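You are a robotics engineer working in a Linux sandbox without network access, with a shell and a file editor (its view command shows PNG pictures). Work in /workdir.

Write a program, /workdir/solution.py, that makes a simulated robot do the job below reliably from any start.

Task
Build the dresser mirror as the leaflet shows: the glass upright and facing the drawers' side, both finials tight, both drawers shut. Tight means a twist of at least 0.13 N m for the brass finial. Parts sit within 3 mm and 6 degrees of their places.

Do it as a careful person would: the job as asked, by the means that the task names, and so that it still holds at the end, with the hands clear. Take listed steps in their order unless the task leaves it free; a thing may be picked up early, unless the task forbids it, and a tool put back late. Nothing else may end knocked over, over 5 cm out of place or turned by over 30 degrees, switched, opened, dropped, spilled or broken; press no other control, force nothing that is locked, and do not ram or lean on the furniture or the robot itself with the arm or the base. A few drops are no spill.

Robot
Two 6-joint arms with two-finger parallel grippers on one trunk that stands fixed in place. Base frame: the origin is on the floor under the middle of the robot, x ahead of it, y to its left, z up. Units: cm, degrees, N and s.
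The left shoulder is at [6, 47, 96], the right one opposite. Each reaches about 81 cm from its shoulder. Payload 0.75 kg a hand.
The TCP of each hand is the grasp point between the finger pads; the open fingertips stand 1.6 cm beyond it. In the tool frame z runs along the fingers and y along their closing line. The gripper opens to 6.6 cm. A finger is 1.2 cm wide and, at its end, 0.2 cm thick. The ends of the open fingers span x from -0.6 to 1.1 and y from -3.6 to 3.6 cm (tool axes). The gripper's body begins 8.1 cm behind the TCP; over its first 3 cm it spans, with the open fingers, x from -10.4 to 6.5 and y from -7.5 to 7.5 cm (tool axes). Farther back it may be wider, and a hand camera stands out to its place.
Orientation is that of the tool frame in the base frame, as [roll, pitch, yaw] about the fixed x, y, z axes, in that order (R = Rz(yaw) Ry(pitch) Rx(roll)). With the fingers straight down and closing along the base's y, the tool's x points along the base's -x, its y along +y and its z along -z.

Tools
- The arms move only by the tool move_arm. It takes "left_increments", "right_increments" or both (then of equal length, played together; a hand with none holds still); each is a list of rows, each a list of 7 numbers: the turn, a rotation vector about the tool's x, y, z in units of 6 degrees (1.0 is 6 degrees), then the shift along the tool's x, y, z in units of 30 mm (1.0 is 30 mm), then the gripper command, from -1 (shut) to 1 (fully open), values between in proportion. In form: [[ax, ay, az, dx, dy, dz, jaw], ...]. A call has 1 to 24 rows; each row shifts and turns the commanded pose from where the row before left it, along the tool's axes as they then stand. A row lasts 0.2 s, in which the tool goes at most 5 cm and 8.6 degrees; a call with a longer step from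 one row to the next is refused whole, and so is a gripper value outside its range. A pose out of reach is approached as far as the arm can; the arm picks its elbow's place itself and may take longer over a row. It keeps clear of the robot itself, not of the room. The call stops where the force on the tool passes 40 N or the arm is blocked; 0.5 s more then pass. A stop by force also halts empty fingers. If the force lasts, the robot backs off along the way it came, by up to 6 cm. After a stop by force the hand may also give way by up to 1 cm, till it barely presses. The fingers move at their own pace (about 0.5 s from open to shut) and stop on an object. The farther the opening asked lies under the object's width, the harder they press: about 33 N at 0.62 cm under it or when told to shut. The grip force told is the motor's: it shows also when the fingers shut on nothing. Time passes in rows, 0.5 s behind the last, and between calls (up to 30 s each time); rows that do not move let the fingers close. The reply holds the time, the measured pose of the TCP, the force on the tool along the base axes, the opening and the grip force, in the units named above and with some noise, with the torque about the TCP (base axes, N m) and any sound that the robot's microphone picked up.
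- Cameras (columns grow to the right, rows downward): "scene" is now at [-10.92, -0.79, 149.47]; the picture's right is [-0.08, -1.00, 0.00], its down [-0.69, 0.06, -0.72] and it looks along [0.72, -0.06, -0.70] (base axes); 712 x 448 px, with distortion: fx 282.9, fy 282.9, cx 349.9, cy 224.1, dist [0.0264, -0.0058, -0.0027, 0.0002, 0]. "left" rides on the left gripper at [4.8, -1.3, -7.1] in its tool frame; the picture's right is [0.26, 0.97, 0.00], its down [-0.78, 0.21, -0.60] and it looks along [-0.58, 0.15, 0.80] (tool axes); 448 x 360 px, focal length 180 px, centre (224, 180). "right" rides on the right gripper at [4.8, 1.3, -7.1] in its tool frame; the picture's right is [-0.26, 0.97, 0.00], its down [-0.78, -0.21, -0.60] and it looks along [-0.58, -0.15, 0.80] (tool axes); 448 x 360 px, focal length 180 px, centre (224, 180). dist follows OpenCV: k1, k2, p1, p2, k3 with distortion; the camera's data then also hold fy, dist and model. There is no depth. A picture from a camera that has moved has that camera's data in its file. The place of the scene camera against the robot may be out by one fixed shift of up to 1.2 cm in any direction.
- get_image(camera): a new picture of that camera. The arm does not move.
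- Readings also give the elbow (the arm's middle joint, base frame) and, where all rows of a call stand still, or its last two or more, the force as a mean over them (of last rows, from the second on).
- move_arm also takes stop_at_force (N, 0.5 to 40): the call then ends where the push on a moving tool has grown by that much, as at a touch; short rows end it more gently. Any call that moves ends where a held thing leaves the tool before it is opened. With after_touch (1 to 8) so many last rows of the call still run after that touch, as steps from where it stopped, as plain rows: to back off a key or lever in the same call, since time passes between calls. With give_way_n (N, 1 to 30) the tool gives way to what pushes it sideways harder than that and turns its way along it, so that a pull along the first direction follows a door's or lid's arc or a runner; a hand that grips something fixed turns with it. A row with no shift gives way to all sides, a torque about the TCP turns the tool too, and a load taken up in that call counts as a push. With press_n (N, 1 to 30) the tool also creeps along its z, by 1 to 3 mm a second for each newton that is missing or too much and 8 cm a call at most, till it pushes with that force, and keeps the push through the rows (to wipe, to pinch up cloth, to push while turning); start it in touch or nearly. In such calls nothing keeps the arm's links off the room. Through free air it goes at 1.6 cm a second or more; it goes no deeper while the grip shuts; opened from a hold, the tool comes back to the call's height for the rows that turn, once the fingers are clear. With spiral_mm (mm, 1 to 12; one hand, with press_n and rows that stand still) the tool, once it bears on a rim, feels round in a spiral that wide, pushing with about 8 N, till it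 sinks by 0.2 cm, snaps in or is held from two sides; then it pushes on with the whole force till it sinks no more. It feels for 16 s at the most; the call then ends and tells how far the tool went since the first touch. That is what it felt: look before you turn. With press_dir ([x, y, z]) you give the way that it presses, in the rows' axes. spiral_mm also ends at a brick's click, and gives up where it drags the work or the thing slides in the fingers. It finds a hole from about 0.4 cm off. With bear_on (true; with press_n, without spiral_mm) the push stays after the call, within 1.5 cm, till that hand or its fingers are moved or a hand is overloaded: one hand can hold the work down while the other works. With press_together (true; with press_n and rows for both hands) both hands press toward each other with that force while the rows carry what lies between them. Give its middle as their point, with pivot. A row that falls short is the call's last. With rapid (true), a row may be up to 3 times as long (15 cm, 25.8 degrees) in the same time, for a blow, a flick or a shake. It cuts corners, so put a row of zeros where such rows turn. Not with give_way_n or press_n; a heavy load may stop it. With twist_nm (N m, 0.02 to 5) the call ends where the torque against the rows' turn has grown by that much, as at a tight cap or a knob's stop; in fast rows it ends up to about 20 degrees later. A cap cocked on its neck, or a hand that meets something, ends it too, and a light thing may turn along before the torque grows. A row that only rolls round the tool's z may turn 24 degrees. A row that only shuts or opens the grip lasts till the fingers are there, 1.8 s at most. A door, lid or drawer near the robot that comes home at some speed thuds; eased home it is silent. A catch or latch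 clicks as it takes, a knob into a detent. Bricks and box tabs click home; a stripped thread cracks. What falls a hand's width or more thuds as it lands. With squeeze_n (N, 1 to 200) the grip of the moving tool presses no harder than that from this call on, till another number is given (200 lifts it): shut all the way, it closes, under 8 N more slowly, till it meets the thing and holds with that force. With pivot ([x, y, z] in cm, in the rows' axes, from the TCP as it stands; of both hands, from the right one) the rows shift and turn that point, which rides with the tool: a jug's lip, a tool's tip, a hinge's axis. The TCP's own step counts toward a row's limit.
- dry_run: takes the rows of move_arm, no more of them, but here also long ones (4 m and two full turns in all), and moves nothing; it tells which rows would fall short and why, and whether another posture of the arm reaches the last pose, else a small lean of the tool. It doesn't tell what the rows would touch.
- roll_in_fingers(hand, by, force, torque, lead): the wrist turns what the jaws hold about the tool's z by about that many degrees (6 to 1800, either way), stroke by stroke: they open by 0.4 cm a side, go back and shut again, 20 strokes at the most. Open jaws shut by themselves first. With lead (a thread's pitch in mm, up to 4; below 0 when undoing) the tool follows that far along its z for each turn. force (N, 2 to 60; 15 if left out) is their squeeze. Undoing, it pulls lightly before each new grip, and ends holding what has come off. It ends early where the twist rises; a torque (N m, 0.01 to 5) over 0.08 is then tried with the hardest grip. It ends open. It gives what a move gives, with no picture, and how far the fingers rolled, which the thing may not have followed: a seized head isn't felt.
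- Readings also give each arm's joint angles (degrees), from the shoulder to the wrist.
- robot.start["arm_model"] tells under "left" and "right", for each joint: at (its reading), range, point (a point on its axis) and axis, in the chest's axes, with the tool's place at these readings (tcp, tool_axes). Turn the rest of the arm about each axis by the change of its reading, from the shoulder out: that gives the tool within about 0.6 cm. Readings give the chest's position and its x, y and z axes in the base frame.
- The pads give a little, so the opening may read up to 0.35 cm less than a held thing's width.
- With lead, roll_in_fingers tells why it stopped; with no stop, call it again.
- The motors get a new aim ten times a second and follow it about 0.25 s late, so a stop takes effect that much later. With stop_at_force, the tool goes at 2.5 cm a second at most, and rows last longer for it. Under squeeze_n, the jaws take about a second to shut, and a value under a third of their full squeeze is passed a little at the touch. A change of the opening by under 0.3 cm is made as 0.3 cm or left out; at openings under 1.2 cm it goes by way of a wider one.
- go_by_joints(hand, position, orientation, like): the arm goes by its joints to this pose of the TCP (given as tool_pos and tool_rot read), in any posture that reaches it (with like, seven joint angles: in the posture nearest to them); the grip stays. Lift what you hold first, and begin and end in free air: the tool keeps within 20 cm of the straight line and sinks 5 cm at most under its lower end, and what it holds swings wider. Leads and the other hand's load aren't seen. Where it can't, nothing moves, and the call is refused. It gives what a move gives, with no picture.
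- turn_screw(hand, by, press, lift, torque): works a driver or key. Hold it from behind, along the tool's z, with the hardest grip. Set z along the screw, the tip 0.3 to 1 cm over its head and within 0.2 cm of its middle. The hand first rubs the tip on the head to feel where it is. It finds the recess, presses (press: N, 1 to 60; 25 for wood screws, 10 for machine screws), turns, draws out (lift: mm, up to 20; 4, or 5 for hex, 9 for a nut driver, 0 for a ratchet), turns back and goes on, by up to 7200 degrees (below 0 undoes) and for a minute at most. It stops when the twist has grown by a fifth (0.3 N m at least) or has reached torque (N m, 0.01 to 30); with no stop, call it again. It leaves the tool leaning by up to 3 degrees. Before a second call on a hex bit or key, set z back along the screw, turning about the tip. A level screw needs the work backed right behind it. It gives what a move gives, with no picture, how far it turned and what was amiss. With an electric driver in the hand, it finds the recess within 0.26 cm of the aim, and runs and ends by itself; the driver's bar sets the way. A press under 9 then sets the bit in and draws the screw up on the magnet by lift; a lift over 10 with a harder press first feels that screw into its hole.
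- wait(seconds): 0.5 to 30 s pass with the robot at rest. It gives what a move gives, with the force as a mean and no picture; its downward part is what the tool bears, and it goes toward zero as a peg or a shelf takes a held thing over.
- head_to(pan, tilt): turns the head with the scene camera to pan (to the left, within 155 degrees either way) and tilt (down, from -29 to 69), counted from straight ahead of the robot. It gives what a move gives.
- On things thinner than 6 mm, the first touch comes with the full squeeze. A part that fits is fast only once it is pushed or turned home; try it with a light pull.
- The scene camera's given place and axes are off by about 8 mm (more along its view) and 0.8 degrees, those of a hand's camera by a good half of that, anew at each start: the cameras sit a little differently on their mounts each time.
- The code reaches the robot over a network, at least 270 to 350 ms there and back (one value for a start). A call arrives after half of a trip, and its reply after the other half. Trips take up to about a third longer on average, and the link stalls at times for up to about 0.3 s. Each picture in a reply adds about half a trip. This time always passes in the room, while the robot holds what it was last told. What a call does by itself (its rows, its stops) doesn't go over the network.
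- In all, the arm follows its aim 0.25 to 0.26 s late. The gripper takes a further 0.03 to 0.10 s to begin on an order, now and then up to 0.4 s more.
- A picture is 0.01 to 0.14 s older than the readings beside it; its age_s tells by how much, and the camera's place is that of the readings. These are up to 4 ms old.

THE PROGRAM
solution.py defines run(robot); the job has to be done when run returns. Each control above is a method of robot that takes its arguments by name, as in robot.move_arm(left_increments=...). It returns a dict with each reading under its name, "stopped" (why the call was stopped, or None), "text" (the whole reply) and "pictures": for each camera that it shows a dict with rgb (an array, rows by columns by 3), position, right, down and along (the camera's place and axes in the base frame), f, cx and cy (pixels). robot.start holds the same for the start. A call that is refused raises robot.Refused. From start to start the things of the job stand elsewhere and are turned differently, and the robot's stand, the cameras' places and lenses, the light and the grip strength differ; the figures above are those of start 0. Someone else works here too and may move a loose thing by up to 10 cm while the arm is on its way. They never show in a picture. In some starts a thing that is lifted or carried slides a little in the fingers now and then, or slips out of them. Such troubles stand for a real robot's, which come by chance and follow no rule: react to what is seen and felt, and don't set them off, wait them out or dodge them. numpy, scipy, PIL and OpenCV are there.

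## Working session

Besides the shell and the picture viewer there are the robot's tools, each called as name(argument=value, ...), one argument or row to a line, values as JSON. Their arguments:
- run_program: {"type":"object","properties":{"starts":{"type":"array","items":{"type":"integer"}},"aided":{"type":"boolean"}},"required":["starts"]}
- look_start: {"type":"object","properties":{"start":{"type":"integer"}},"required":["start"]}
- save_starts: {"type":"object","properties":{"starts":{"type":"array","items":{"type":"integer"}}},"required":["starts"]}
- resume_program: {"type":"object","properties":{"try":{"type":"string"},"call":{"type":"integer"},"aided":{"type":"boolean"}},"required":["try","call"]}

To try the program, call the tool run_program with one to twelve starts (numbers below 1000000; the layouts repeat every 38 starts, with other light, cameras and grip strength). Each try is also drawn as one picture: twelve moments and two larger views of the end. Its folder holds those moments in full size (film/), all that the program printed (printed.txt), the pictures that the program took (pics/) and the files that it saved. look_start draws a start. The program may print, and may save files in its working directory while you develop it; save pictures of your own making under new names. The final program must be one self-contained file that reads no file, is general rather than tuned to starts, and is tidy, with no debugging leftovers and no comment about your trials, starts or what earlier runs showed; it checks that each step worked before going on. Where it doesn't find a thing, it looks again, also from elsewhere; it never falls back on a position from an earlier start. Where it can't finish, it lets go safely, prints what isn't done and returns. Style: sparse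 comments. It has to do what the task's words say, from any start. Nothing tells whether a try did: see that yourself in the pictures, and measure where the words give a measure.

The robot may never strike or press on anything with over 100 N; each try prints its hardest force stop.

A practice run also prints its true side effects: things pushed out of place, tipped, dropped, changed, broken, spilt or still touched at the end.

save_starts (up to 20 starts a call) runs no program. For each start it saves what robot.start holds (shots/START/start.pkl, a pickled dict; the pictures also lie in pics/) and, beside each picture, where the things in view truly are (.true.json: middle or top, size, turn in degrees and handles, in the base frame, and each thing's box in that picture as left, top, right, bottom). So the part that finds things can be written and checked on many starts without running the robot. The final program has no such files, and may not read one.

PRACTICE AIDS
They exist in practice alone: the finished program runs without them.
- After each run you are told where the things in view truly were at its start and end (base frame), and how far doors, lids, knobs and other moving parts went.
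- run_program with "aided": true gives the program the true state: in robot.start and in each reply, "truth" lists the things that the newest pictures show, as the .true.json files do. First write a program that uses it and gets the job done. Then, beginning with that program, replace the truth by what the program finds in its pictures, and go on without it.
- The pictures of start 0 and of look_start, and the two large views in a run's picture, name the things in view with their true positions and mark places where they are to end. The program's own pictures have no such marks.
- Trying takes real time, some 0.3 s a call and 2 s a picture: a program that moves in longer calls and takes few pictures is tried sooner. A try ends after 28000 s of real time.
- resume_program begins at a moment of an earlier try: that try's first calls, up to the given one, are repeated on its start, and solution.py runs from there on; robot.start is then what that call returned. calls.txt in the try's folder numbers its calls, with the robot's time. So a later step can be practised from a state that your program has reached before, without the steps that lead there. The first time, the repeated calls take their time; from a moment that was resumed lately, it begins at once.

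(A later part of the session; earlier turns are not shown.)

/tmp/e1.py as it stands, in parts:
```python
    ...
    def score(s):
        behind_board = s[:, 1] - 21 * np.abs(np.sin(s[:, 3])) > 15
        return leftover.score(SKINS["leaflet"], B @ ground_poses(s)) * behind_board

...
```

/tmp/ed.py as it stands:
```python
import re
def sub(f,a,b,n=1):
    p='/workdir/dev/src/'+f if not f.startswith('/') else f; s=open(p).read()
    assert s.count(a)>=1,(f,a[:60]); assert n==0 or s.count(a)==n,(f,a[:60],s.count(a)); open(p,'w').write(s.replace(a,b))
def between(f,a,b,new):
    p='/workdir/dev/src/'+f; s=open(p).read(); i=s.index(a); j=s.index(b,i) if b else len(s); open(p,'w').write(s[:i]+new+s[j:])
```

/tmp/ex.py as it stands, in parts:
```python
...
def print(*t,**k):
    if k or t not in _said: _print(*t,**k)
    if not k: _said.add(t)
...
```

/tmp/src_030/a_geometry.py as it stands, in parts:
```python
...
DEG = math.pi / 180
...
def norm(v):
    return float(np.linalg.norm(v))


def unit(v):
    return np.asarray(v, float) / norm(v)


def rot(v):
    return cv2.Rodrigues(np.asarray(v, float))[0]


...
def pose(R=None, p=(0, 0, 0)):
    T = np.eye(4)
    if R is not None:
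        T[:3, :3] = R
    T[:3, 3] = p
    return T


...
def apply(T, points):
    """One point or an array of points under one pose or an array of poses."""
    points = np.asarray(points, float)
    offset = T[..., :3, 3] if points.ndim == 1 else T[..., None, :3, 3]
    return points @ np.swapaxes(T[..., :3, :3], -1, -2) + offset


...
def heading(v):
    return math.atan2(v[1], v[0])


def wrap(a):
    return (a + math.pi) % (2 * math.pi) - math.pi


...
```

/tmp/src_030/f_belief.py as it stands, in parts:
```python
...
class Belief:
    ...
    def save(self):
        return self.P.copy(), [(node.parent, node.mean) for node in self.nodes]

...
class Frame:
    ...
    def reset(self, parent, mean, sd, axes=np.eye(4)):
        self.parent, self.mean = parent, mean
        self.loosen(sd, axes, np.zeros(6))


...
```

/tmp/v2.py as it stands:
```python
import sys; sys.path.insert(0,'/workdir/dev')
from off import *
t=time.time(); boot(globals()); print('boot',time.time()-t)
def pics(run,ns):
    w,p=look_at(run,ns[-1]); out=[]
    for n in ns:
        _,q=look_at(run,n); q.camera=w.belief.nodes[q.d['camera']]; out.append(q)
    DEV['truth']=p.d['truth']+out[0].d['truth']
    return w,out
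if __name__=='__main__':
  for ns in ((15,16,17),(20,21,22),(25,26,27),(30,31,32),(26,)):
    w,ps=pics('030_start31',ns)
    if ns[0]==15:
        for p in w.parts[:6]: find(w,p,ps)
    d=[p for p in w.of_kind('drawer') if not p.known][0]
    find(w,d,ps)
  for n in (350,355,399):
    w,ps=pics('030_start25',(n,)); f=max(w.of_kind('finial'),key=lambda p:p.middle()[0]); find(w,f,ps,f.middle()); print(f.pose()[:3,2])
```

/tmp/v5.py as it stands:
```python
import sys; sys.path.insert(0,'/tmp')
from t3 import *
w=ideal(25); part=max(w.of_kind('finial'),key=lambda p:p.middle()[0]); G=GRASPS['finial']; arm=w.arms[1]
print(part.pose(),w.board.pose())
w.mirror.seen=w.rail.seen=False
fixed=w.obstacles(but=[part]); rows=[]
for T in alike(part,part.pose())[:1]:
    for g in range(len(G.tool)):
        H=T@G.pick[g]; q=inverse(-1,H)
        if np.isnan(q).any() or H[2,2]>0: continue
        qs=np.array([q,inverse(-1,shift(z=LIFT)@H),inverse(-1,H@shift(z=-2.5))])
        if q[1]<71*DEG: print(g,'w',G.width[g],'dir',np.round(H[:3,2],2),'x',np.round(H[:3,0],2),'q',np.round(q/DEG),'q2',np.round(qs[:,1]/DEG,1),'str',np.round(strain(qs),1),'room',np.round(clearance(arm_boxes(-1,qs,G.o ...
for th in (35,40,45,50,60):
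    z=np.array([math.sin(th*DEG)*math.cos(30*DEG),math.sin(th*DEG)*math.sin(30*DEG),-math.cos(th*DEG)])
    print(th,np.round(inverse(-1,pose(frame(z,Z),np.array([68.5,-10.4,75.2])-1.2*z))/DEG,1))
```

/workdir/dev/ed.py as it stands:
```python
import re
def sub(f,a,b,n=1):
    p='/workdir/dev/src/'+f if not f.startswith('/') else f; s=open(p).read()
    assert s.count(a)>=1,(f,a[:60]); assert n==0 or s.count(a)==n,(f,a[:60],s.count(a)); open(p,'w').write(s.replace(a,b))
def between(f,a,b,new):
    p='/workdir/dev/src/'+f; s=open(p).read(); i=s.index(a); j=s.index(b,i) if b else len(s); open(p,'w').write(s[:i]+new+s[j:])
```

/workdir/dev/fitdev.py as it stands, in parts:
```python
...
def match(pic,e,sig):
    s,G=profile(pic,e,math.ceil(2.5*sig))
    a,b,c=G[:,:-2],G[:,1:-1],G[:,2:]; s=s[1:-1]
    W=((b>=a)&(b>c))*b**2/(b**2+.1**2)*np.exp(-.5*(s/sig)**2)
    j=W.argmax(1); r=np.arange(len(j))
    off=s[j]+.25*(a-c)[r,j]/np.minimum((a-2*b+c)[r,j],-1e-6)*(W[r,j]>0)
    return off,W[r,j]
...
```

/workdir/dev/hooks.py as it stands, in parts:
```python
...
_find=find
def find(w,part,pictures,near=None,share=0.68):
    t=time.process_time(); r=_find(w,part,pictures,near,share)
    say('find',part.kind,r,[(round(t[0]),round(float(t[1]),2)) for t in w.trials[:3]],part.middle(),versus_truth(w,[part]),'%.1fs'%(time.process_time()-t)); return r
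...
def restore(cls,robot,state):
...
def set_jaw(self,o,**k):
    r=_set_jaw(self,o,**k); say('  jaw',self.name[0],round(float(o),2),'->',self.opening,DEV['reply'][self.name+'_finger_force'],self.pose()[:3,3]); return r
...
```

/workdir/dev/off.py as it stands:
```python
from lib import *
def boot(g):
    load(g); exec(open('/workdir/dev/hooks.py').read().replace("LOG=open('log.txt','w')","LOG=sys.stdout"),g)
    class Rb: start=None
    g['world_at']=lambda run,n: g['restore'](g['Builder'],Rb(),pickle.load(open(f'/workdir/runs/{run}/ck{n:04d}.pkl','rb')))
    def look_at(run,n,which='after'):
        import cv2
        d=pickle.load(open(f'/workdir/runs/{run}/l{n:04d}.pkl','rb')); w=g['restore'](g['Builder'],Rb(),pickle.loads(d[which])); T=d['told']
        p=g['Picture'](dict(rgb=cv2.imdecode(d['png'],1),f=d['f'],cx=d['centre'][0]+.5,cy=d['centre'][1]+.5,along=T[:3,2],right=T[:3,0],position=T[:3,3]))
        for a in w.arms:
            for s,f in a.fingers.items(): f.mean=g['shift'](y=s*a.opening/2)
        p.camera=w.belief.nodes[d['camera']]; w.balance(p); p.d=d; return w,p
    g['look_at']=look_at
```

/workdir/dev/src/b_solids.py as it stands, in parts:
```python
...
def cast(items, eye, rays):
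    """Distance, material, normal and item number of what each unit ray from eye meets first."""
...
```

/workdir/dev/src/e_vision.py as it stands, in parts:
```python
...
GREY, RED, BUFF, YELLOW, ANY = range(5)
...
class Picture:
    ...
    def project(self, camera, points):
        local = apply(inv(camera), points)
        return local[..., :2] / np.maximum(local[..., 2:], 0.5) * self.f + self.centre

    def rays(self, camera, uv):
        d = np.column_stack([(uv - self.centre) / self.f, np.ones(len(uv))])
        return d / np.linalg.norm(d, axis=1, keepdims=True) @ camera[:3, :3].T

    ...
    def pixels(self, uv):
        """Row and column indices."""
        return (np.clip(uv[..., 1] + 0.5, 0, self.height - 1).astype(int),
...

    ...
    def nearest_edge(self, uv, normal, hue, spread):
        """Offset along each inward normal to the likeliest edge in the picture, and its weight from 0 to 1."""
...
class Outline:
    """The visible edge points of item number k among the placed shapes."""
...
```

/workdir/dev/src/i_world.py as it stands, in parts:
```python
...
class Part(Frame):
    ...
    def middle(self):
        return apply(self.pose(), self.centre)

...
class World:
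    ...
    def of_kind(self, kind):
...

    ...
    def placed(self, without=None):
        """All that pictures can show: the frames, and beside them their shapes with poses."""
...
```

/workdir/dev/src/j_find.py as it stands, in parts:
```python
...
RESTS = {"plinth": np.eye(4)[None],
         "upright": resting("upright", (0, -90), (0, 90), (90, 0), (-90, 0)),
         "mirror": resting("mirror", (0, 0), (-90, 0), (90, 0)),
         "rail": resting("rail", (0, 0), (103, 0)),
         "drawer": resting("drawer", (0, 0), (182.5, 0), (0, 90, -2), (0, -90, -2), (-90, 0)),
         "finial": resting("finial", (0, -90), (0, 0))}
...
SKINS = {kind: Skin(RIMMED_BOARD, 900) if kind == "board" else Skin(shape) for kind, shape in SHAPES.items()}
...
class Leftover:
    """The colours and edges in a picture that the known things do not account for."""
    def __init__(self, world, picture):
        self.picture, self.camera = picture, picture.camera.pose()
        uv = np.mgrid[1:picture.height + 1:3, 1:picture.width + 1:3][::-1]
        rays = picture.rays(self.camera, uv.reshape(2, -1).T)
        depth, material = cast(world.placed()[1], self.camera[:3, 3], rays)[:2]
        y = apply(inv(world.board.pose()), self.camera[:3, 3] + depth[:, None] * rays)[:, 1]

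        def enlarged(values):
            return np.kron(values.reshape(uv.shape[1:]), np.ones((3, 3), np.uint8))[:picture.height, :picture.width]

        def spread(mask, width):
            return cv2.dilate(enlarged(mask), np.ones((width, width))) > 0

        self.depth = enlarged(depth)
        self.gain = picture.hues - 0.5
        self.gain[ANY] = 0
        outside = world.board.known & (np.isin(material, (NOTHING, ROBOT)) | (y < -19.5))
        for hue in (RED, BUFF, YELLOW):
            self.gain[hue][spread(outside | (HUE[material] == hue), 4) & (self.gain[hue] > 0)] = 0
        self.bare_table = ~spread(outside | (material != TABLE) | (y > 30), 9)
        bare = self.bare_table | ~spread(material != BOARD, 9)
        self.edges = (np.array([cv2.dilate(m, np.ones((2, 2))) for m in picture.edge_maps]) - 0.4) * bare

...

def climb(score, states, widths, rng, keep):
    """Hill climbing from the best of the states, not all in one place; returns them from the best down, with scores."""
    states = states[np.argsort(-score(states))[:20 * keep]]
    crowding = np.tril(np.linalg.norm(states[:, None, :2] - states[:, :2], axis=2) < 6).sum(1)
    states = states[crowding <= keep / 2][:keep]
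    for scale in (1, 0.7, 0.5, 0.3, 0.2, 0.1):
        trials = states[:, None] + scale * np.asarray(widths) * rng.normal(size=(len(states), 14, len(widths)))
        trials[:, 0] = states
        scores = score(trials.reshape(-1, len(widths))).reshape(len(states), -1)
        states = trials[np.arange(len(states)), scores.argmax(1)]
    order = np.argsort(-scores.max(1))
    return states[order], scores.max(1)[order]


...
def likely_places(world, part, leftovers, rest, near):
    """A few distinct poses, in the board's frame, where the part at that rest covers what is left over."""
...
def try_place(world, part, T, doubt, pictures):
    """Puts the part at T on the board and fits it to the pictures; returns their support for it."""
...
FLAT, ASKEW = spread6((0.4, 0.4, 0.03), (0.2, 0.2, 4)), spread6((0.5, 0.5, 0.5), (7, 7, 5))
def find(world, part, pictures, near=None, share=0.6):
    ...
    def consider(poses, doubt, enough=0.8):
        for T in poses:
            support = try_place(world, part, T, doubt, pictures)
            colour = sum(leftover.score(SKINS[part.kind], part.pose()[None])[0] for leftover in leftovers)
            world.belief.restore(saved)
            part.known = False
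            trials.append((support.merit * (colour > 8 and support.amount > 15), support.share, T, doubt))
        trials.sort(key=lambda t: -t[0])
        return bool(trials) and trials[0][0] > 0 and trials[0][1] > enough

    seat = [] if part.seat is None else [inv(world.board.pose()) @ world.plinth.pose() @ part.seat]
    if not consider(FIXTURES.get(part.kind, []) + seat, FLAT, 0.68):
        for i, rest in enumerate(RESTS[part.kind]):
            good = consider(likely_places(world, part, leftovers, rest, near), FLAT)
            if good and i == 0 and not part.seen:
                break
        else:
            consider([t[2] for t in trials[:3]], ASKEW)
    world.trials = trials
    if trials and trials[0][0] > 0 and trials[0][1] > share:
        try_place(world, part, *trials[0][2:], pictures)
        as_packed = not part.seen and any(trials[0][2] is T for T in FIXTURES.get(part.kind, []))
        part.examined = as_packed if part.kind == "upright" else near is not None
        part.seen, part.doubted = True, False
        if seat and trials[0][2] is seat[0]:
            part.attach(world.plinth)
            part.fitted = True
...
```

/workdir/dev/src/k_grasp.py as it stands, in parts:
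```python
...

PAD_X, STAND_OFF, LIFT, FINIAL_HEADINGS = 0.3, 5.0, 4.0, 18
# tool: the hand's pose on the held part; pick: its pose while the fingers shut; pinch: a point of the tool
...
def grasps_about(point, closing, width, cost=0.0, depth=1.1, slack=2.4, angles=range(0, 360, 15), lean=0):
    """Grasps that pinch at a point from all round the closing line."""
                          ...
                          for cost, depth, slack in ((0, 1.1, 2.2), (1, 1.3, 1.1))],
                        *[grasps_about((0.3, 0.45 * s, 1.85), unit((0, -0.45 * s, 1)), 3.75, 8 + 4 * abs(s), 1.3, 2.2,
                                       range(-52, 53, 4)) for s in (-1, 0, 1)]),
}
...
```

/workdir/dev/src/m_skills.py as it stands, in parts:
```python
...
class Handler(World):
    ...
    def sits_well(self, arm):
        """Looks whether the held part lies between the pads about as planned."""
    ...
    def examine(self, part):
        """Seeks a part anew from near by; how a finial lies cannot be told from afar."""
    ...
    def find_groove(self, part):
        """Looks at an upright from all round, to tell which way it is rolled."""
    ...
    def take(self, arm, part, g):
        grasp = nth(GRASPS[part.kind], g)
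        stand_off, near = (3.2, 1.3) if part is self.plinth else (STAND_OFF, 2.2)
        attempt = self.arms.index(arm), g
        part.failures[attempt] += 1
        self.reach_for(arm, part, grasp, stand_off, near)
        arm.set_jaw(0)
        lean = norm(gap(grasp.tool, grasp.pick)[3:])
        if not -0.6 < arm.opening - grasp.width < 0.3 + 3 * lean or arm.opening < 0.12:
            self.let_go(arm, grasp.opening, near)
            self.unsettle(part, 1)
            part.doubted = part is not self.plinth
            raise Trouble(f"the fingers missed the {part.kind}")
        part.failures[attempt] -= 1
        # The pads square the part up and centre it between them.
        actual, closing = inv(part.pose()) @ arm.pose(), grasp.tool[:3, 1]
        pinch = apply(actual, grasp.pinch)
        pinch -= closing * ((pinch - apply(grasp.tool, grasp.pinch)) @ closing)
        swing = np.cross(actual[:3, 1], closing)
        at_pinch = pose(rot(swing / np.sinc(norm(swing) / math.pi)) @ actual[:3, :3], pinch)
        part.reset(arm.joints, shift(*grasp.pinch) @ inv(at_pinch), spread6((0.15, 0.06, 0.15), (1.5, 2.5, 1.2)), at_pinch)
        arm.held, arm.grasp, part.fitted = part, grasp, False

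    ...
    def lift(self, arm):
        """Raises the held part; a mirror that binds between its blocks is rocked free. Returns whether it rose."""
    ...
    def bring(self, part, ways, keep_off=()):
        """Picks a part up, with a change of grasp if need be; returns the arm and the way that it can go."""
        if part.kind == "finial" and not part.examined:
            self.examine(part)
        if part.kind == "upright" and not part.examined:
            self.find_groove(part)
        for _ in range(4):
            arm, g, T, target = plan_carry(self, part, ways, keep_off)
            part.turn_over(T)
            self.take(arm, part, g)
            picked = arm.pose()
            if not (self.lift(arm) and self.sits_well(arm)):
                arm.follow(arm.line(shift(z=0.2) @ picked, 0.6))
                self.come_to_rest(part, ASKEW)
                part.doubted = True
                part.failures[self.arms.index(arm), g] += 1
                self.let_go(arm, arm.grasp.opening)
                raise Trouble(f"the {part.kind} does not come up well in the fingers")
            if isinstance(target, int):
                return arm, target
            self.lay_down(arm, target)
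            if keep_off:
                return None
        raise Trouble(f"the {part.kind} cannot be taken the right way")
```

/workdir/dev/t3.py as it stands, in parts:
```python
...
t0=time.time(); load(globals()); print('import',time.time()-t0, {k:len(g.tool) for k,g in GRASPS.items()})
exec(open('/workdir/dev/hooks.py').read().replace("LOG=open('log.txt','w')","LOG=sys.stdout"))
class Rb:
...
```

View /tmp/m.png

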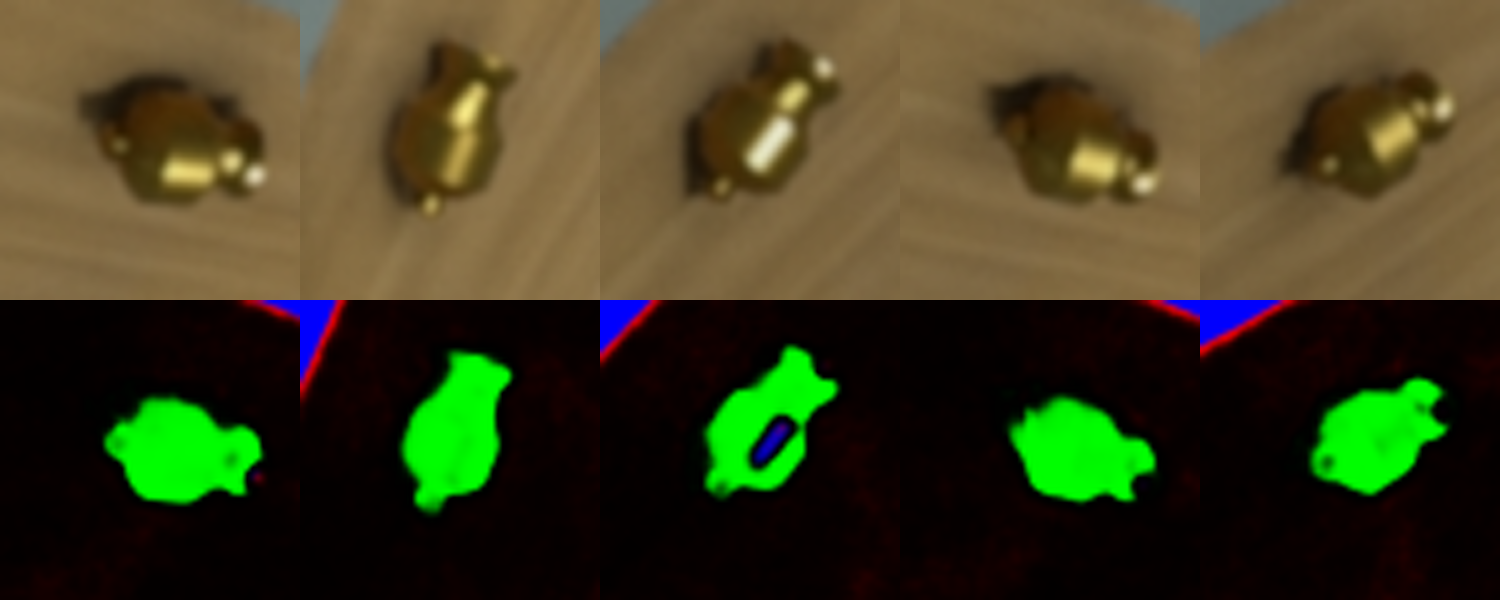

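```bash
cd /workdir/dev; python3 - <<'E'
from ed import *
sub('/workdir/dev/hooks.py',"def find(w,part,pictures,near=None,share=0.68):\n    t=time.process_time(); r=_find(w,part,pictures,near,share)","def find(w,part,pictures,*a,**k):\n    t=time.process_time(); r=_find(w,part,pictures,*a,**k)")
E
cat > /tmp/w2.py <<'E'
import sys; sys.path.insert(0,'/tmp')
from v2 import *
import itertools
def overlap(w,p,f):
    C=p.camera.pose(); uv=p.project(C,apply(f.pose(),f.corners)); lo,hi=np.floor(uv.min(0))-8,np.ceil(uv.max(0))+8
    g=np.mgrid[lo[0]:hi[0],lo[1]:hi[1]].reshape(2,-1).T
    S=cast([(f.shape,f.pose())],C[:3,3],p.rays(C,g))[1]!=0
    Yl=ndimage.grey_closing(p.hues[YELLOW],5)[p.pixels(g)]
    return (S*(2*Yl-1)).sum(), (S*Yl).sum()/np.maximum(S,Yl).sum()
for n in (351,391,412,426,445):
    w,ps=pics('033_start25',(n,)); f=max(w.of_kind('finial'),key=lambda p:p.middle()[0]); m=f.middle(); f.known=False; saved=w.belief.save(); lo=Leftover(w,ps[0])
    print(n)
    for rest in RESTS['finial']:
        for T in likely_places(w,f,[lo],rest,m):
            f.reset(w.board,T,FLAT); o0=overlap(w,ps[0],f)
            s=try_place(w,f,T,FLAT,ps); print('  ',np.round(f.pose()[:3,2],2),np.round(f.middle(),1),'share %.2f amt %.0f merit %.1f'%s,'col %.0f'%lo.score(SKINS['finial'],f.pose()[None])[0],'sil %.0f %.2f'%overlap(w,ps[0],f),'before %.0f %.2f'%o0); w.belief.restore(saved); f.known=False
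E
OMP_NUM_THREADS=1 python3 /tmp/w2.py
```

```text
boot 1.5045957565307617
351
   [-0.14 -0.99  0.  ] [ 68.  -10.1  75.3] share 0.61 amt 83 merit 3.3 col 277 sil 280 0.72 before 285 0.72
   [ 0.14  0.99 -0.  ] [68.  -9.8 75.3] share 0.56 amt 78 merit -1.3 col 64 sil 249 0.68 before 241 0.67
   [-0.58 -0.81 -0.  ] [ 68.2 -10.4  75.3] share 0.58 amt 64 merit 2.2 col 156 sil 179 0.57 before 226 0.62
   [0.62 0.79 0.  ] [ 68.  -10.5  75.3] share 0.59 amt 79 merit 0.8 col 35 sil 133 0.53 before 217 0.62
   [-0.72  0.69 -0.  ] [68.1 -9.5 75.3] share 0.46 amt 86 merit -4.2 col 247 sil 226 0.64 before 245 0.67
   [ 0.73 -0.68  0.  ] [ 68.1 -10.2  75.3] share 0.50 amt 89 merit -2.5 col 181 sil 227 0.65 before 210 0.62
   [-0.  0.  1.] [ 67.2 -11.   76. ] share 0.40 amt 89 merit -4.8 col 137 sil 105 0.53 before 124 0.54
   [-0.  0.  1.] [ 67.2 -11.   76. ] share 0.43 amt 91 merit -4.5 col 78 sil 107 0.53 before 124 0.54
   [-0.  0.  1.] [ 67.2 -11.   76. ] share 0.42 amt 86 merit -6.2 col 158 sil 99 0.52 before 104 0.53
   [-0.  0.  1.] [ 67.2 -11.   76. ] share 0.47 amt 90 merit -3.4 col 94 sil 99 0.52 before 104 0.53
   [-0.  0.  1.] [ 67.2 -11.   76. ] share 0.44 amt 91 merit -3.6 col 177 sil 101 0.53 before 106 0.53
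   [-0.  0.  1.] [ 67.2 -11.   76. ] share 0.43 amt 88 merit -2.8 col 97 sil 98 0.52 before 106 0.53
391
   [ 0.15 -0.99  0.  ] [ 68.  -10.1  75.3] share 0.75 amt 90 merit 12.3 col 239 sil 301 0.77 before 275 0.73
   [-0.06  1.   -0.  ] [ 68.1 -10.3  75.3] share 0.53 amt 84 merit -3.5 col 167 sil 218 0.64 before 211 0.64
   [-0.52  0.85 -0.  ] [ 68.1 -10.2  75.3] share 0.49 amt 92 merit -3.7 col 163 sil 205 0.63 before 188 0.60
   [ 0.57 -0.82  0.  ] [ 67.8 -10.4  75.3] share 0.55 amt 94 merit 0.3 col 182 sil 136 0.55 before 252 0.70
   [-0.87  0.49 -0.  ] [67.5 -9.8 75.3] share 0.39 amt 78 merit 0.5 col 31 sil 140 0.56 before 148 0.55
   [ 0.86 -0.5   0.  ] [ 68.  -10.2  75.3] share 0.50 amt 84 merit 4.0 col 131 sil 146 0.56 before 149 0.56
   [0. 0. 1.] [ 67.2 -10.1  75.9] share 0.53 amt 73 merit 3.3 col 249 sil 131 0.54 before 141 0.56
   [0. 0. 1.] [ 67.2 -10.1  75.9] share 0.51 amt 74 merit 4.0 col 149 sil 130 0.54 before 141 0.56
   [0. 0. 1.] [ 67.2 -10.1  75.9] share 0.58 amt 76 merit 4.7 col 229 sil 130 0.54 before 131 0.54
   [0. 0. 1.] [ 67.2 -10.2  75.9] share 0.55 amt 75 merit 3.8 col 216 sil 130 0.54 before 131 0.54
   [0. 0. 1.] [ 67.2 -10.2  75.9] share 0.55 amt 72 merit 3.5 col 218 sil 126 0.54 before 123 0.53
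   [0. 0. 1.] [ 67.2 -10.2  75.9] share 0.59 amt 75 merit 3.7 col 155 sil 131 0.54 before 123 0.53
412
   [-0.1  -0.99  0.  ] [ 68.  -10.3  75.2] share 0.61 amt 91 merit 3.0 col 114 sil 251 0.70 before 177 0.60
   [ 0.19  0.98 -0.  ] [ 68.  -10.   75.3] share 0.48 amt 96 merit -0.9 col -35 sil 194 0.62 before 143 0.56
   [ 0.45 -0.89  0.  ] [ 67.9 -10.1  75.2] share 0.68 amt 88 merit -1.5 col 126 sil 223 0.66 before 165 0.58
   [-0.45  0.89 -0.  ] [ 67.8 -10.1  75.2] share 0.50 amt 87 merit -4.4 col -45 sil 147 0.56 before 134 0.54
   [-0.66 -0.75  0.  ] [ 68.1 -10.2  75.2] share 0.52 amt 80 merit -3.0 col 8 sil 126 0.53 before 115 0.51
   [ 0.61  0.79 -0.  ] [ 68.2 -10.2  75.2] share 0.43 amt 80 merit -1.9 col -24 sil 123 0.53 before 156 0.56
   [-0.  0.  1.] [ 67.3 -10.4  75.9] share 0.55 amt 70 merit 4.5 col 48 sil 104 0.51 before 67 0.48
   [-0.  0.  1.] [ 67.2 -10.4  75.9] share 0.55 amt 71 merit 5.2 col 41 sil 104 0.51 before 67 0.48
   [-0.  0.  1.] [ 67.3 -10.4  75.9] share 0.57 amt 66 merit 2.9 col -24 sil 104 0.51 before 108 0.51
   [-0.  0.  1.] [ 67.3 -10.4  75.9] share 0.52 amt 67 merit 2.3 col 45 sil 104 0.51 before 108 0.51
   [-0.  0.  1.] [ 67.2 -10.4  75.9] share 0.56 amt 64 merit 2.7 col 61 sil 102 0.51 before 88 0.49
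   [-0.  0.  1.] [ 67.2 -10.4  75.9] share 0.63 amt 68 merit 4.4 col -12 sil 102 0.51 before 88 0.49
426
   [-0.31 -0.95  0.  ] [68.1 -9.4 75.3] share 0.59 amt 72 merit 5.5 col 259 sil 254 0.72 before 238 0.69
   [ 0.4   0.92 -0.  ] [68.1 -9.7 75.3] share 0.60 amt 72 merit 4.4 col 61 sil 156 0.59 before 230 0.69
   [-0.77 -0.64  0.  ] [68.7 -9.2 75.3] share 0.31 amt 59 merit -0.8 col 269 sil 201 0.62 before 201 0.62
   [ 0.76  0.64 -0.  ] [68.  -9.8 75.3] share 0.55 amt 73 merit -0.5 col 13 sil 116 0.54 before 173 0.59
   [-0.51  0.86 -0.  ] [68.3 -9.1 75.3] share 0.40 amt 89 merit -11.0 col 201 sil 211 0.66 before 194 0.63
   [ 0.56 -0.83  0.  ] [68.2 -9.5 75.3] share 0.42 amt 89 merit -7.9 col 167 sil 201 0.65 before 180 0.61
   [-0.  0.  1.] [ 67.3 -10.2  75.9] share 0.40 amt 83 merit -1.7 col 139 sil 95 0.54 before 109 0.55
   [-0.  0.  1.] [ 67.3 -10.2  75.9] share 0.37 amt 84 merit -3.7 col 86 sil 97 0.54 before 109 0.55
   [-0.  0.  1.] [ 67.2 -10.4  75.9] share 0.33 amt 82 merit 0.9 col 144 sil 75 0.52 before 99 0.54
   [-0.  0.  1.] [ 67.2 -10.5  75.9] share 0.37 amt 83 merit 0.8 col 64 sil 68 0.51 before 99 0.54
   [-0.  0.  1.] [ 67.2 -10.3  75.9] share 0.38 amt 80 merit -2.5 col 146 sil 88 0.53 before 105 0.54
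   [-0.  0.  1.] [ 67.2 -10.3  75.9] share 0.37 amt 80 merit -3.1 col 136 sil 88 0.53 before 105 0.54
445
   [-0.25 -0.97  0.  ] [68.2 -9.3 75.4] share 0.70 amt 78 merit 8.4 col 234 sil 268 0.75 before 243 0.71
   [ 0.28  0.96 -0.  ] [68.2 -9.8 75.4] share 0.45 amt 78 merit 1.6 col 58 sil 132 0.55 before 231 0.69
   [-0.81 -0.59  0.  ] [68.6 -9.3 75.4] share 0.55 amt 63 merit 1.5 col 232 sil 181 0.60 before 175 0.58
   [ 0.78  0.63 -0.  ] [68.2 -9.7 75.4] share 0.45 amt 71 merit 0.3 col 15 sil 113 0.52 before 161 0.57
   [-0.58  0.81 -0.  ] [68.4 -9.5 75.4] share 0.55 amt 91 merit -6.2 col 174 sil 181 0.61 before 197 0.63
   [ 0.62 -0.78  0.  ] [68.3 -9.4 75.4] share 0.59 amt 89 merit -4.7 col 138 sil 199 0.65 before 166 0.59
   [-0.  0.  1.] [ 67.4 -10.2  76. ] share 0.40 amt 80 merit -1.6 col 126 sil 95 0.53 before 106 0.54
   [-0.  0.  1.] [ 67.3 -10.2  76. ] share 0.38 amt 80 merit -1.3 col 71 sil 96 0.53 before 106 0.54
   [-0.  0.  1.] [ 67.3 -10.2  76. ] share 0.38 amt 82 merit 0.1 col 153 sil 90 0.52 before 92 0.52
   [-0.  0.  1.] [ 67.3 -10.2  76. ] share 0.38 amt 85 merit -1.9 col 73 sil 91 0.53 before 92 0.52
   [-0.  0.  1.] [ 67.3 -10.3  76. ] share 0.44 amt 82 merit 1.1 col 120 sil 94 0.53 before 101 0.54
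   [-0.  0.  1.] [ 67.3 -10.3  76. ] share 0.44 amt 81 merit 0.0 col 116 sil 95 0.53 before 101 0.54
```

```bash
cd /workdir/dev; cat > /tmp/w3.py <<'E'
import sys; sys.path.insert(0,'/tmp')
from v2 import *
tiles=[]
for n in (351,391,412,426,445):
    w,ps=pics('033_start25',(n,)); p=ps[0]; f=max(w.of_kind('finial'),key=lambda p:p.middle()[0]); m=f.middle(); f.known=False; lo=Leftover(w,p)
    T=likely_places(w,f,[lo],RESTS['finial'][0],m)[0]; try_place(w,f,T,FLAT,ps)
    fr,items=w.placed(); C=p.camera.pose(); o=Outline(p,C,items,fr.index(f)); uv=p.project(C,apply(f.pose(),o.points)); off,wt=p.nearest_edge(uv,o.normal,o.hue,0.7)
    u,v=uv.mean(0).astype(int); K=8
    im=cv2.resize((255*(p.rgb[v-20:v+20,u-20:u+20,::-1]/255.)**.7).astype(np.uint8),None,fx=K,fy=K,interpolation=cv2.INTER_CUBIC)
    for (a,b),x,c in zip(uv,wt,o.clearness): cv2.circle(im,(int((a-u+20.5)*K),int((b-v+20.5)*K)),2 if c==1 else 1,(0,255,0) if x>.1 else (0,0,255),-1)
    tiles.append(im)
cv2.imwrite('/tmp/m.png',np.hstack(tiles))
E
OMP_NUM_THREADS=1 python3 /tmp/w3.py
```

```text
boot 1.5333201885223389
```

View /tmp/m.png

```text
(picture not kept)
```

```bash
cd /workdir/dev; cp -r src /tmp/src_before_sil; python3 - <<'E'
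from ed import *
sub('j_find.py','''        self.gain = picture.hues - 0.5
        self.gain[ANY] = 0
''','''        self.gain = picture.hues - 0.5
        self.gain[ANY] = 0
        # Highlights on the brass are white.
        self.gain[YELLOW] = ndimage.grey_closing(self.gain[YELLOW], 5)
''')
sub('j_find.py','''def climb(score,''','''    def overlap(self, part):
        """Yellow pixels within a brass part's silhouette, the others within it, and the yellow ones round it."""
        eye, corners = self.camera[:3, 3], self.picture.project(self.camera, apply(part.pose(), part.corners))
        low, high = np.clip([corners.min(0) - 5, corners.max(0) + 5], 0, (self.picture.width, self.picture.height))
        uv = np.mgrid[int(low[0]):int(high[0]), int(low[1]):int(high[1])].reshape(2, -1).T
        pixels = self.picture.pixels(uv)
        inside = cast([(part.shape, part.pose())], eye, self.picture.rays(self.camera, uv))[0] < self.depth[pixels].clip(0, 999) + 1
        yellow = self.gain[YELLOW][pixels] > 0
        return np.array([(inside & yellow).sum(), (inside & ~yellow).sum(), (~inside & yellow).sum()])


def climb(score,''')
s=open('src/j_find.py').read().replace('''.sum(1)


    def overlap''','''.sum(1)

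    def overlap'''); open('src/j_find.py','w').write(s)
sub('j_find.py','''            world.belief.restore(saved)
            part.known = False
            trials.append((support.merit * (colour > 8 and support.amount > 15), support.share, T, doubt))''','''            merit, share = support.merit, support.share
            if part.kind == "finial":
                hit, wrong, missed = sum(leftover.overlap(part) for leftover in leftovers)
                merit, share = merit + 0.1 * (hit - wrong), max(share, hit / max(hit + wrong + missed, 1))
            world.belief.restore(saved)
            part.known = False
            trials.append((merit * (colour > 8 and support.amount > 15), share, T, doubt))''')
sub('j_find.py','''        else:
            consider([t[2] for t in trials[:3]], ASKEW)''','''        else:
            consider([t[2] for t in trials[:3] if part.kind != "finial"], ASKEW)''')
E
cat > /tmp/w4.py <<'E'
import sys,re,glob; sys.path.insert(0,'/tmp')
from v2 import *
import v2
v2.say=lambda *a:None
cases=[('033_start25',n) for n in (351,391,412,426,445)]
for d in sorted(glob.glob('/workdir/runs/030_*')):
    L=open(d+'/log.txt').read().split('\n')
    for i,l in enumerate(L):
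        m=re.match(r'\[(\d+)\] find finial',l)
        if m and int(m[1])>100 and re.match(r'\[%s\] look (left|right)'%m[1],L[i-1]) and not any(' look ' in x for x in L[i-3:i-1]): cases.append((d.split('/')[-1],int(m[1])))
for run,n in cases:
    w,ps=pics(run,(n,)); p=ps[0]; C=p.camera.pose()
    loose=[f for f in w.of_kind('finial') if not f.fitted and f.seen]
    if not loose: continue
    f=min(loose,key=lambda f:norm(p.project(C,f.middle())-(224,104))); r=_find(w,f,ps,f.middle())
    t=min([t for t in p.d['truth'] if 'finial' in t['name']],key=lambda t:norm(f.middle()-t['centre']))
    a=f.pose()[:3,2]
    print(run,n,r,[(round(t[0]),round(float(t[1]),2)) for t in w.trials[:3]],np.round(f.middle()-t['centre'],1),'tilt',t['tilt'],round(a[2],1),'yaw err',round(wrap(heading(a)-(t['yaw']+90)*DEG)/DEG),flush=True)
E
grep -n "^def load" -A6 lib.py; sed -i 's/^from v2 import \*/from v2 import *\nfrom v2 import _find/' /tmp/w4.py; OMP_NUM_THREADS=1 python3 /tmp/w4.py
```

```text
4:def load(g,upto='z'):
5-    for f in sorted(glob.glob('/workdir/dev/src/*.py')):
6-        if os.path.basename(f)[0]<=upto: exec(compile(open(f).read(),f,'exec'),g)
7-def tile(ims,cols,out='/tmp/m.png'):
8-    import cv2
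9-    H=max(i.shape[0] for i in ims); W=max(i.shape[1] for i in ims)
10-    ims=[cv2.copyMakeBorder(i,0,H-i.shape[0],0,W-i.shape[1],0) for i in ims]
boot 1.44138503074646
033_start25 351 True [(34, 0.74), (26, 0.7), (22, 0.6)] [-0.5  0.3  0.1] tilt 90 0.0 yaw err -18
033_start25 391 True [(36, 0.75), (22, 0.65), (19, 0.55)] [-0.6  0.2  0.1] tilt 90 0.0 yaw err -6
033_start25 412 True [(39, 0.8), (32, 0.76), (21, 0.66)] [-0.4  0.3  0. ] tilt 90 0.0 yaw err 4
033_start25 426 True [(33, 0.76), (24, 0.62), (19, 0.63)] [-0.4  0.5  0.1] tilt 90 0.0 yaw err -17
033_start25 445 True [(36, 0.77), (21, 0.62), (20, 0.62)] [-0.3  0.6  0.2] tilt 90 0.0 yaw err -16
030_start15 763 True [(204, 0.95), (125, 0.76), (113, 0.61)] [-0.4 -0.   0.1] tilt 90 -0.0 yaw err 180
030_start17 352 True [(183, 0.91), (94, 0.68), (88, 0.63)] [-0.2 -0.4  0.1] tilt 90 0.0 yaw err -1
030_start21 249 True [(204, 0.93), (120, 0.76), (108, 0.65)] [0.  0.1 0.1] tilt 90 0.0 yaw err 180
030_start25 263 True [(150, 0.86), (96, 0.71), (95, 0.71)] [-0.4  0.3  0. ] tilt 90 0.0 yaw err 180
030_start25 350 True [(34, 0.76), (28, 0.68), (20, 0.61)] [-0.5  0.3  0.1] tilt 90 0.0 yaw err -18
030_start25 355 True [(39, 0.8), (26, 0.71), (24, 0.66)] [-0.3  0.4  0.1] tilt 90 0.0 yaw err -11
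030_start25 399 True [(32, 0.74), (26, 0.69), (18, 0.67)] [-0.5  0.4  0.1] tilt 90 0.0 yaw err -16
030_start25 491 True [(44, 0.8), (31, 0.61), (31, 0.63)] [-0.4  0.4  0.1] tilt 90 0.0 yaw err 3
030_start25 522 True [(38, 0.77), (25, 0.69), (22, 0.6)] [-0.5  0.4  0.1] tilt 90 0.0 yaw err 4
030_start25 553 True [(32, 0.75), (27, 0.71), (23, 0.71)] [-0.5  0.4  0.1] tilt 90 0.0 yaw err -16
030_start25 596 True [(48, 0.87), (16, 0.57), (15, 0.57)] [-0.3  0.4  0.1] tilt 90 0.0 yaw err -1
030_start25 689 True [(33, 0.76), (26, 0.69), (22, 0.68)] [-0.6  0.4  0.1] tilt 90 0.0 yaw err -19
030_start25 767 True [(34, 0.76), (25, 0.68), (20, 0.61)] [-0.5  0.5  0.1] tilt 90 0.0 yaw err -18
030_start31 377 True [(202, 0.92), (149, 0.81), (131, 0.74)] [-0.5 -0.  -0. ] tilt 90 -0.0 yaw err 0
030_start35 341 True [(219, 0.94), (148, 0.8), (127, 0.7)] [ 0.  -0.2  0.1] tilt 90 0.0 yaw err -1
030_start4 233 True [(181, 0.91), (85, 0.62), (84, 0.62)] [-0.2  0.1 -0.4] tilt 90 0.0 yaw err 0
```

```bash
cd /workdir/dev; python3 - <<'E'
from ed import *
sub('k_grasp.py','''                        *[grasps_about((0.3, 0.45 * s, 1.85), unit((0, -0.45 * s, 1)), 3.75, 8 + 4 * abs(s), 1.3, 2.2,
                                       range(-52, 53, 4)) for s in (-1, 0, 1)]),''','''                        *[grasps_about((0.3, 0, 1.9), rot(X * k * 19 * DEG) @ Z, LENGTHWISE, 9, 1.3, 2.2,
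                                       (-52, -48, -44, -40, -34, -18, 0, 18, 34, 40, 44, 48, 52)) for k in range(-3, 4)]),''')
sub('k_grasp.py','PAD_X, STAND_OFF, LIFT, FINIAL_HEADINGS = 0.3, 5.0, 4.0, 18','PAD_X, STAND_OFF, LIFT, FINIAL_HEADINGS, LENGTHWISE = 0.3, 5.0, 4.0, 18, 3.75')
sub('m_skills.py','''        arm.set_jaw(0)
        lean = norm''','''        arm.set_jaw(0)
        if grasp.width == LENGTHWISE:
            # Taken lengthwise, a finial turns or slides between the pads, so it is only laid down nearer.
            grasp, part.examined = grasp._replace(width=np.clip(arm.opening, 2.2, LENGTHWISE)), False
        lean = norm''')
sub('m_skills.py','''        if part.kind == "finial" and not part.examined:
            self.examine(part)
        if part.kind == "upright" and not part.examined:
            self.find_groove(part)
        for _ in range(4):
            arm, g,''','''        for _ in range(4):
            if part.kind == "finial" and not part.examined:
                self.examine(part)
            if part.kind == "upright" and not part.examined:
                self.find_groove(part)
            arm, g,''')
sub('m_skills.py','''            picked = arm.pose()
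            if not (self.lift(arm) and self.sits_well(arm)):''','''            picked, any_way = arm.pose(), part.kind == "finial" and not part.examined
            if not (self.lift(arm) and (any_way or self.sits_well(arm))):''')
E
cat /tmp/t3.py | head -30; OMP_NUM_THREADS=1 python3 /tmp/t6.py 25 31 34
```

```text
import sys; sys.path.insert(0,'/workdir/dev')
from lib import *
t0=time.time(); load(globals()); print('import',time.time()-t0, {k:len(g.tool) for k,g in GRASPS.items()})
exec(open('/workdir/dev/hooks.py').read().replace("LOG=open('log.txt','w')","LOG=sys.stdout"))
class Rb:
    def __init__(s,st): s.start=st
def ideal(s):
    st=pickle.load(open(f'/workdir/shots/{s}/start.pkl','rb')); w=Handler(Rb(st)); tr=alltruth(s); items=truth_items(tr)
    B=[T for n,T in items if n=='board'][0]; w.board.reset(None,B,np.zeros(6)); w.board.known=True
    for t in tr:
        if 'finial' in t['name']: items.append(('finial',pose(rot(Z*t['yaw']*DEG),[*t['centre'][:2],74.9])@RESTS['finial'][0]))
    for t in tr:
        if 'drawer' in t['name'] and t['tilt']:
            c=apply(inv(B),t['centre']); items.append(('drawer',B@grounded(w,w.parts[5],np.array([[*c[:2],0,t['yaw']*DEG-heading(B[:3,0])]]),RESTS['drawer'][0])[0]))
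    if s==25: items.append(('finial',pose(rot(Z*(-92+180)*DEG),[68.5,-10.4,74.0])@RESTS['finial'][0]))
    for n,T in items:
        ps=[p for p in w.of_kind(n) if not p.known]
        if ps: ps[0].reset(w.board,inv(B)@T,np.zeros(6)); ps[0].known=ps[0].seen=ps[0].examined=True
    p=Picture(st['pictures']['scene']); p.camera=w.head; w.head.mean=p.told; w.balance(p); w.leaflet=find_leaflet(w,p)
    for a in w.arms: a.joints.read=REST
    return w
if __name__=='__main__':
  for s in map(int,sys.argv[1:]):
    w=ideal(s); t0=time.time(); g=work_spot(w)
    try:
        way,hit,st=plan_slide(w,g); print(s,'from',deg6(np.r_[plinth_state(w),0,0])[[0,1,3]],'goal',deg6(np.r_[g,0,0])[[0,1,3]],'awk %.1f'%awkwardness(w,g),len(way),[p.kind for p in hit],[(a.name,int(g),GRASPS['plinth'].cost[g]*20,len(p)) for a,g,p in st],'%.1fs'%(time.time()-t0))
    except Trouble as e: print(s,e)
import 1.4380433559417725 {'plinth': 56, 'upright': 266, 'mirror': 460, 'rail': 104, 'drawer': 137, 'finial': 216}
25 9 BAD rail L 0 4.0 t0.0 > | drawer R 0 5.3 t0.7 > | finial R 5 4.8 t0.8 > | SLIDE l | up L 94 6.6 t0.6 > | up R 92 1.3 t1.3 | up L 140 1.2 t1.2 | mirror R 326 0.7 t0.6 | rail L 4 0.0 t0.0 | finial R 2 0.0 t0.0 lean0 | finial [ 68.5 -10.4  75.2] tinf give 0.0 | FAIL | finial [ 68.5 -10.4  75.2] tinf give 0.0 | FAIL | finial [ 68.5 -10.4  75.2] tinf give 0.0 | FAIL | finial [ 68.5 -10.4  75.2] tinf give 0.0 | FAIL | drawer R 0 1.0 t0.7 | drawer L 1 6.1 t0.7 > | drawer L 0 1.5 t0.7 45s
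31 9 OK rail R 0 4.0 t0.0 > | drawer L 0 5.3 t0.7 > | finial L 4 5.2 t1.2 > | SLIDE l | up L 93 6.6 t0.6 > | up R 92 1.3 t1.3 | up L 140 1.2 t1.2 | mirror R 169 0.1 t0.1 | rail R 6 0.0 t0.0 | finial R 10 0.6 t0.6 lean0 | finial L 2 0.0 t0.0 lean0 | drawer L 0 1.0 t0.7 | drawer L 99 8.5 t3.1 > | drawer L 0 1.5 t0.7 10s
34 9 OK drawer L 0 5.3 t0.7 > | finial L 10 5.8 t0.6 > | rail R 36 5.3 t1.3 > | SLIDE l | up L 94 6.6 t0.6 > | up R 92 1.3 t1.3 | up L 94 7.3 t0.6 > | up L 140 2.0 t2.0 | mirror R 324 0.6 t0.6 | rail R 6 0.0 t0.0 | finial R 11 1.2 t1.2 lean0 | finial L 10 0.6 t0.6 lean0 | drawer L 0 1.0 t0.7 | drawer L 33 7.2 t1.7 > | drawer L 0 1.5 t0.7 11s
```

```bash
cd /workdir/dev; OMP_NUM_THREADS=1 python3 /tmp/v5.py | tail -n +10 | cut -c1-200
```

```text
156 w 3.75 dir [ 0.61  0.19 -0.77] x [0.73 0.22 0.64] q [  33.   71.   36.  -18.   36. -152.] q2 [70.5 66.  63. ] str [inf 0.9 0.4] room [0.2  1.15 1.17]
158 w 3.75 dir [ 0.66  0.2  -0.72] x [0.69 0.21 0.69] q [  34.   68.   44.  -25.   28. -145.] q2 [68.  63.3 61.1] str [1.  0.4 0.4] room [-0.89  1.16  0.9 ]
159 w 3.75 dir [ 0.66  0.2  -0.72] x [-0.69 -0.21 -0.69] q [ 34.  69.  41. -24.  29.  33.] q2 [68.9 64.2 61.7] str [inf 0.5 0.4] room [-0.38  1.16  1.18]
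160 w 3.75 dir [ 0.71  0.22 -0.67] x [0.64 0.2  0.74] q [  34.   67.   49.  -36.   22. -134.] q2 [66.5 61.6 60.1] str [1.  0.4 0.6] room [-1.98  1.18 -0.31]
161 w 3.75 dir [ 0.71  0.22 -0.67] x [-0.64 -0.2  -0.74] q [ 34.  67.  47. -34.  23.  43.] q2 [67.  62.2 60.4] str [1.  0.4 0.5] room [-0.92  1.17  0.39]
162 w 3.75 dir [ 0.75  0.23 -0.62] x [0.59 0.18 0.79] q [  34.   66.   53.  -53.   17. -117.] q2 [65.7 60.7 59.6] str [1.2 0.6 0.8] room [-3.06  0.94 -1.52]
163 w 3.75 dir [ 0.75  0.23 -0.62] x [-0.59 -0.18 -0.79] q [ 34.  66.  52. -50.  18.  59.] q2 [66.  61.  59.7] str [1.2 0.6 0.8] room [-1.48  1.19 -0.06]
182 w 3.75 dir [ 0.52  0.38 -0.77] x [0.62 0.45 0.64] q [ 29.  69.  40.   9.  32. 167.] q2 [69.  64.5 61.8] str [inf inf 1.1] room [0.2  1.15 1.18]
183 w 3.75 dir [ 0.52  0.38 -0.77] x [-0.62 -0.45 -0.64] q [ 29.  70.  36.   8.  34. -12.] q2 [70.4 65.9 62.6] str [inf 0.9 0.3] room [0.06 1.15 1.17]
184 w 3.75 dir [ 0.56  0.41 -0.72] x [0.58 0.42 0.69] q [ 29.  67.  46.  13.  24. 163.] q2 [66.7 62.  60. ] str [1.5 1.1 0.8] room [-0.89  1.18  0.9 ]
185 w 3.75 dir [ 0.56  0.41 -0.72] x [-0.58 -0.42 -0.69] q [ 29.  68.  44.  12.  25. -16.] q2 [67.5 62.9 60.5] str [1.  0.4 0.5] room [-0.53  1.17  1.18]
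186 w 3.75 dir [ 0.6   0.44 -0.67] x [0.54 0.39 0.74] q [ 29.  65.  52.  20.  16. 156.] q2 [65.3 60.5 59. ] str [1.3 0.8 1. ] room [-1.98  1.2  -0.31]
187 w 3.75 dir [ 0.6   0.44 -0.67] x [-0.54 -0.39 -0.74] q [ 29.  66.  50.  18.  18. -22.] q2 [65.8 61.  59.3] str [1.2 0.5 0.9] room [-1.06  1.19  0.38]
188 w 3.75 dir [ 0.64  0.46 -0.62] x [0.5  0.36 0.79] q [ 29.  65.  56.  36.  10. 139.] q2 [64.6 59.5 58.5] str [inf 1.1 inf] room [-3.06  0.94 -1.52]
189 w 3.75 dir [ 0.64  0.46 -0.62] x [-0.5  -0.36 -0.79] q [ 29.  65.  54.  32.  11. -36.] q2 [64.8 59.8 58.6] str [inf  1. inf] room [-1.62  1.21 -0.14]
212 w 3.75 dir [ 0.43  0.61 -0.67] x [0.38 0.55 0.74] q [ 24.  71.  41.  44.  33. 119.] q2 [70.6 65.6 63.6] str [inf 0.7 0.4] room [-1.57  1.15  0.59]
214 w 3.75 dir [ 0.45  0.65 -0.62] x [0.35 0.5  0.79] q [ 23.  70.  45.  56.  30. 107.] q2 [69.5 64.4 63.1] str [inf 0.5 0.4] room [-2.2   0.94 -0.62]
215 w 3.75 dir [ 0.45  0.65 -0.62] x [-0.35 -0.5  -0.79] q [ 23.  70.  44.  54.  31. -71.] q2 [69.9 64.8 63.2] str [inf 0.6 0.4] room [-0.47  1.15  1.16]
35 [  30.4   77.4   20.6   -0.3   47.  -179.4]
40 [  30.4   70.2   37.5   -0.5   32.3 -179.2]
45 [  30.4   67.1   46.4   -0.9   21.4 -178.9]
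50 [  30.5   65.5   52.7   -1.7   11.8 -178. ]
60 [  30.5   65.    60.6 -175.8    5.7   -3.9]
```

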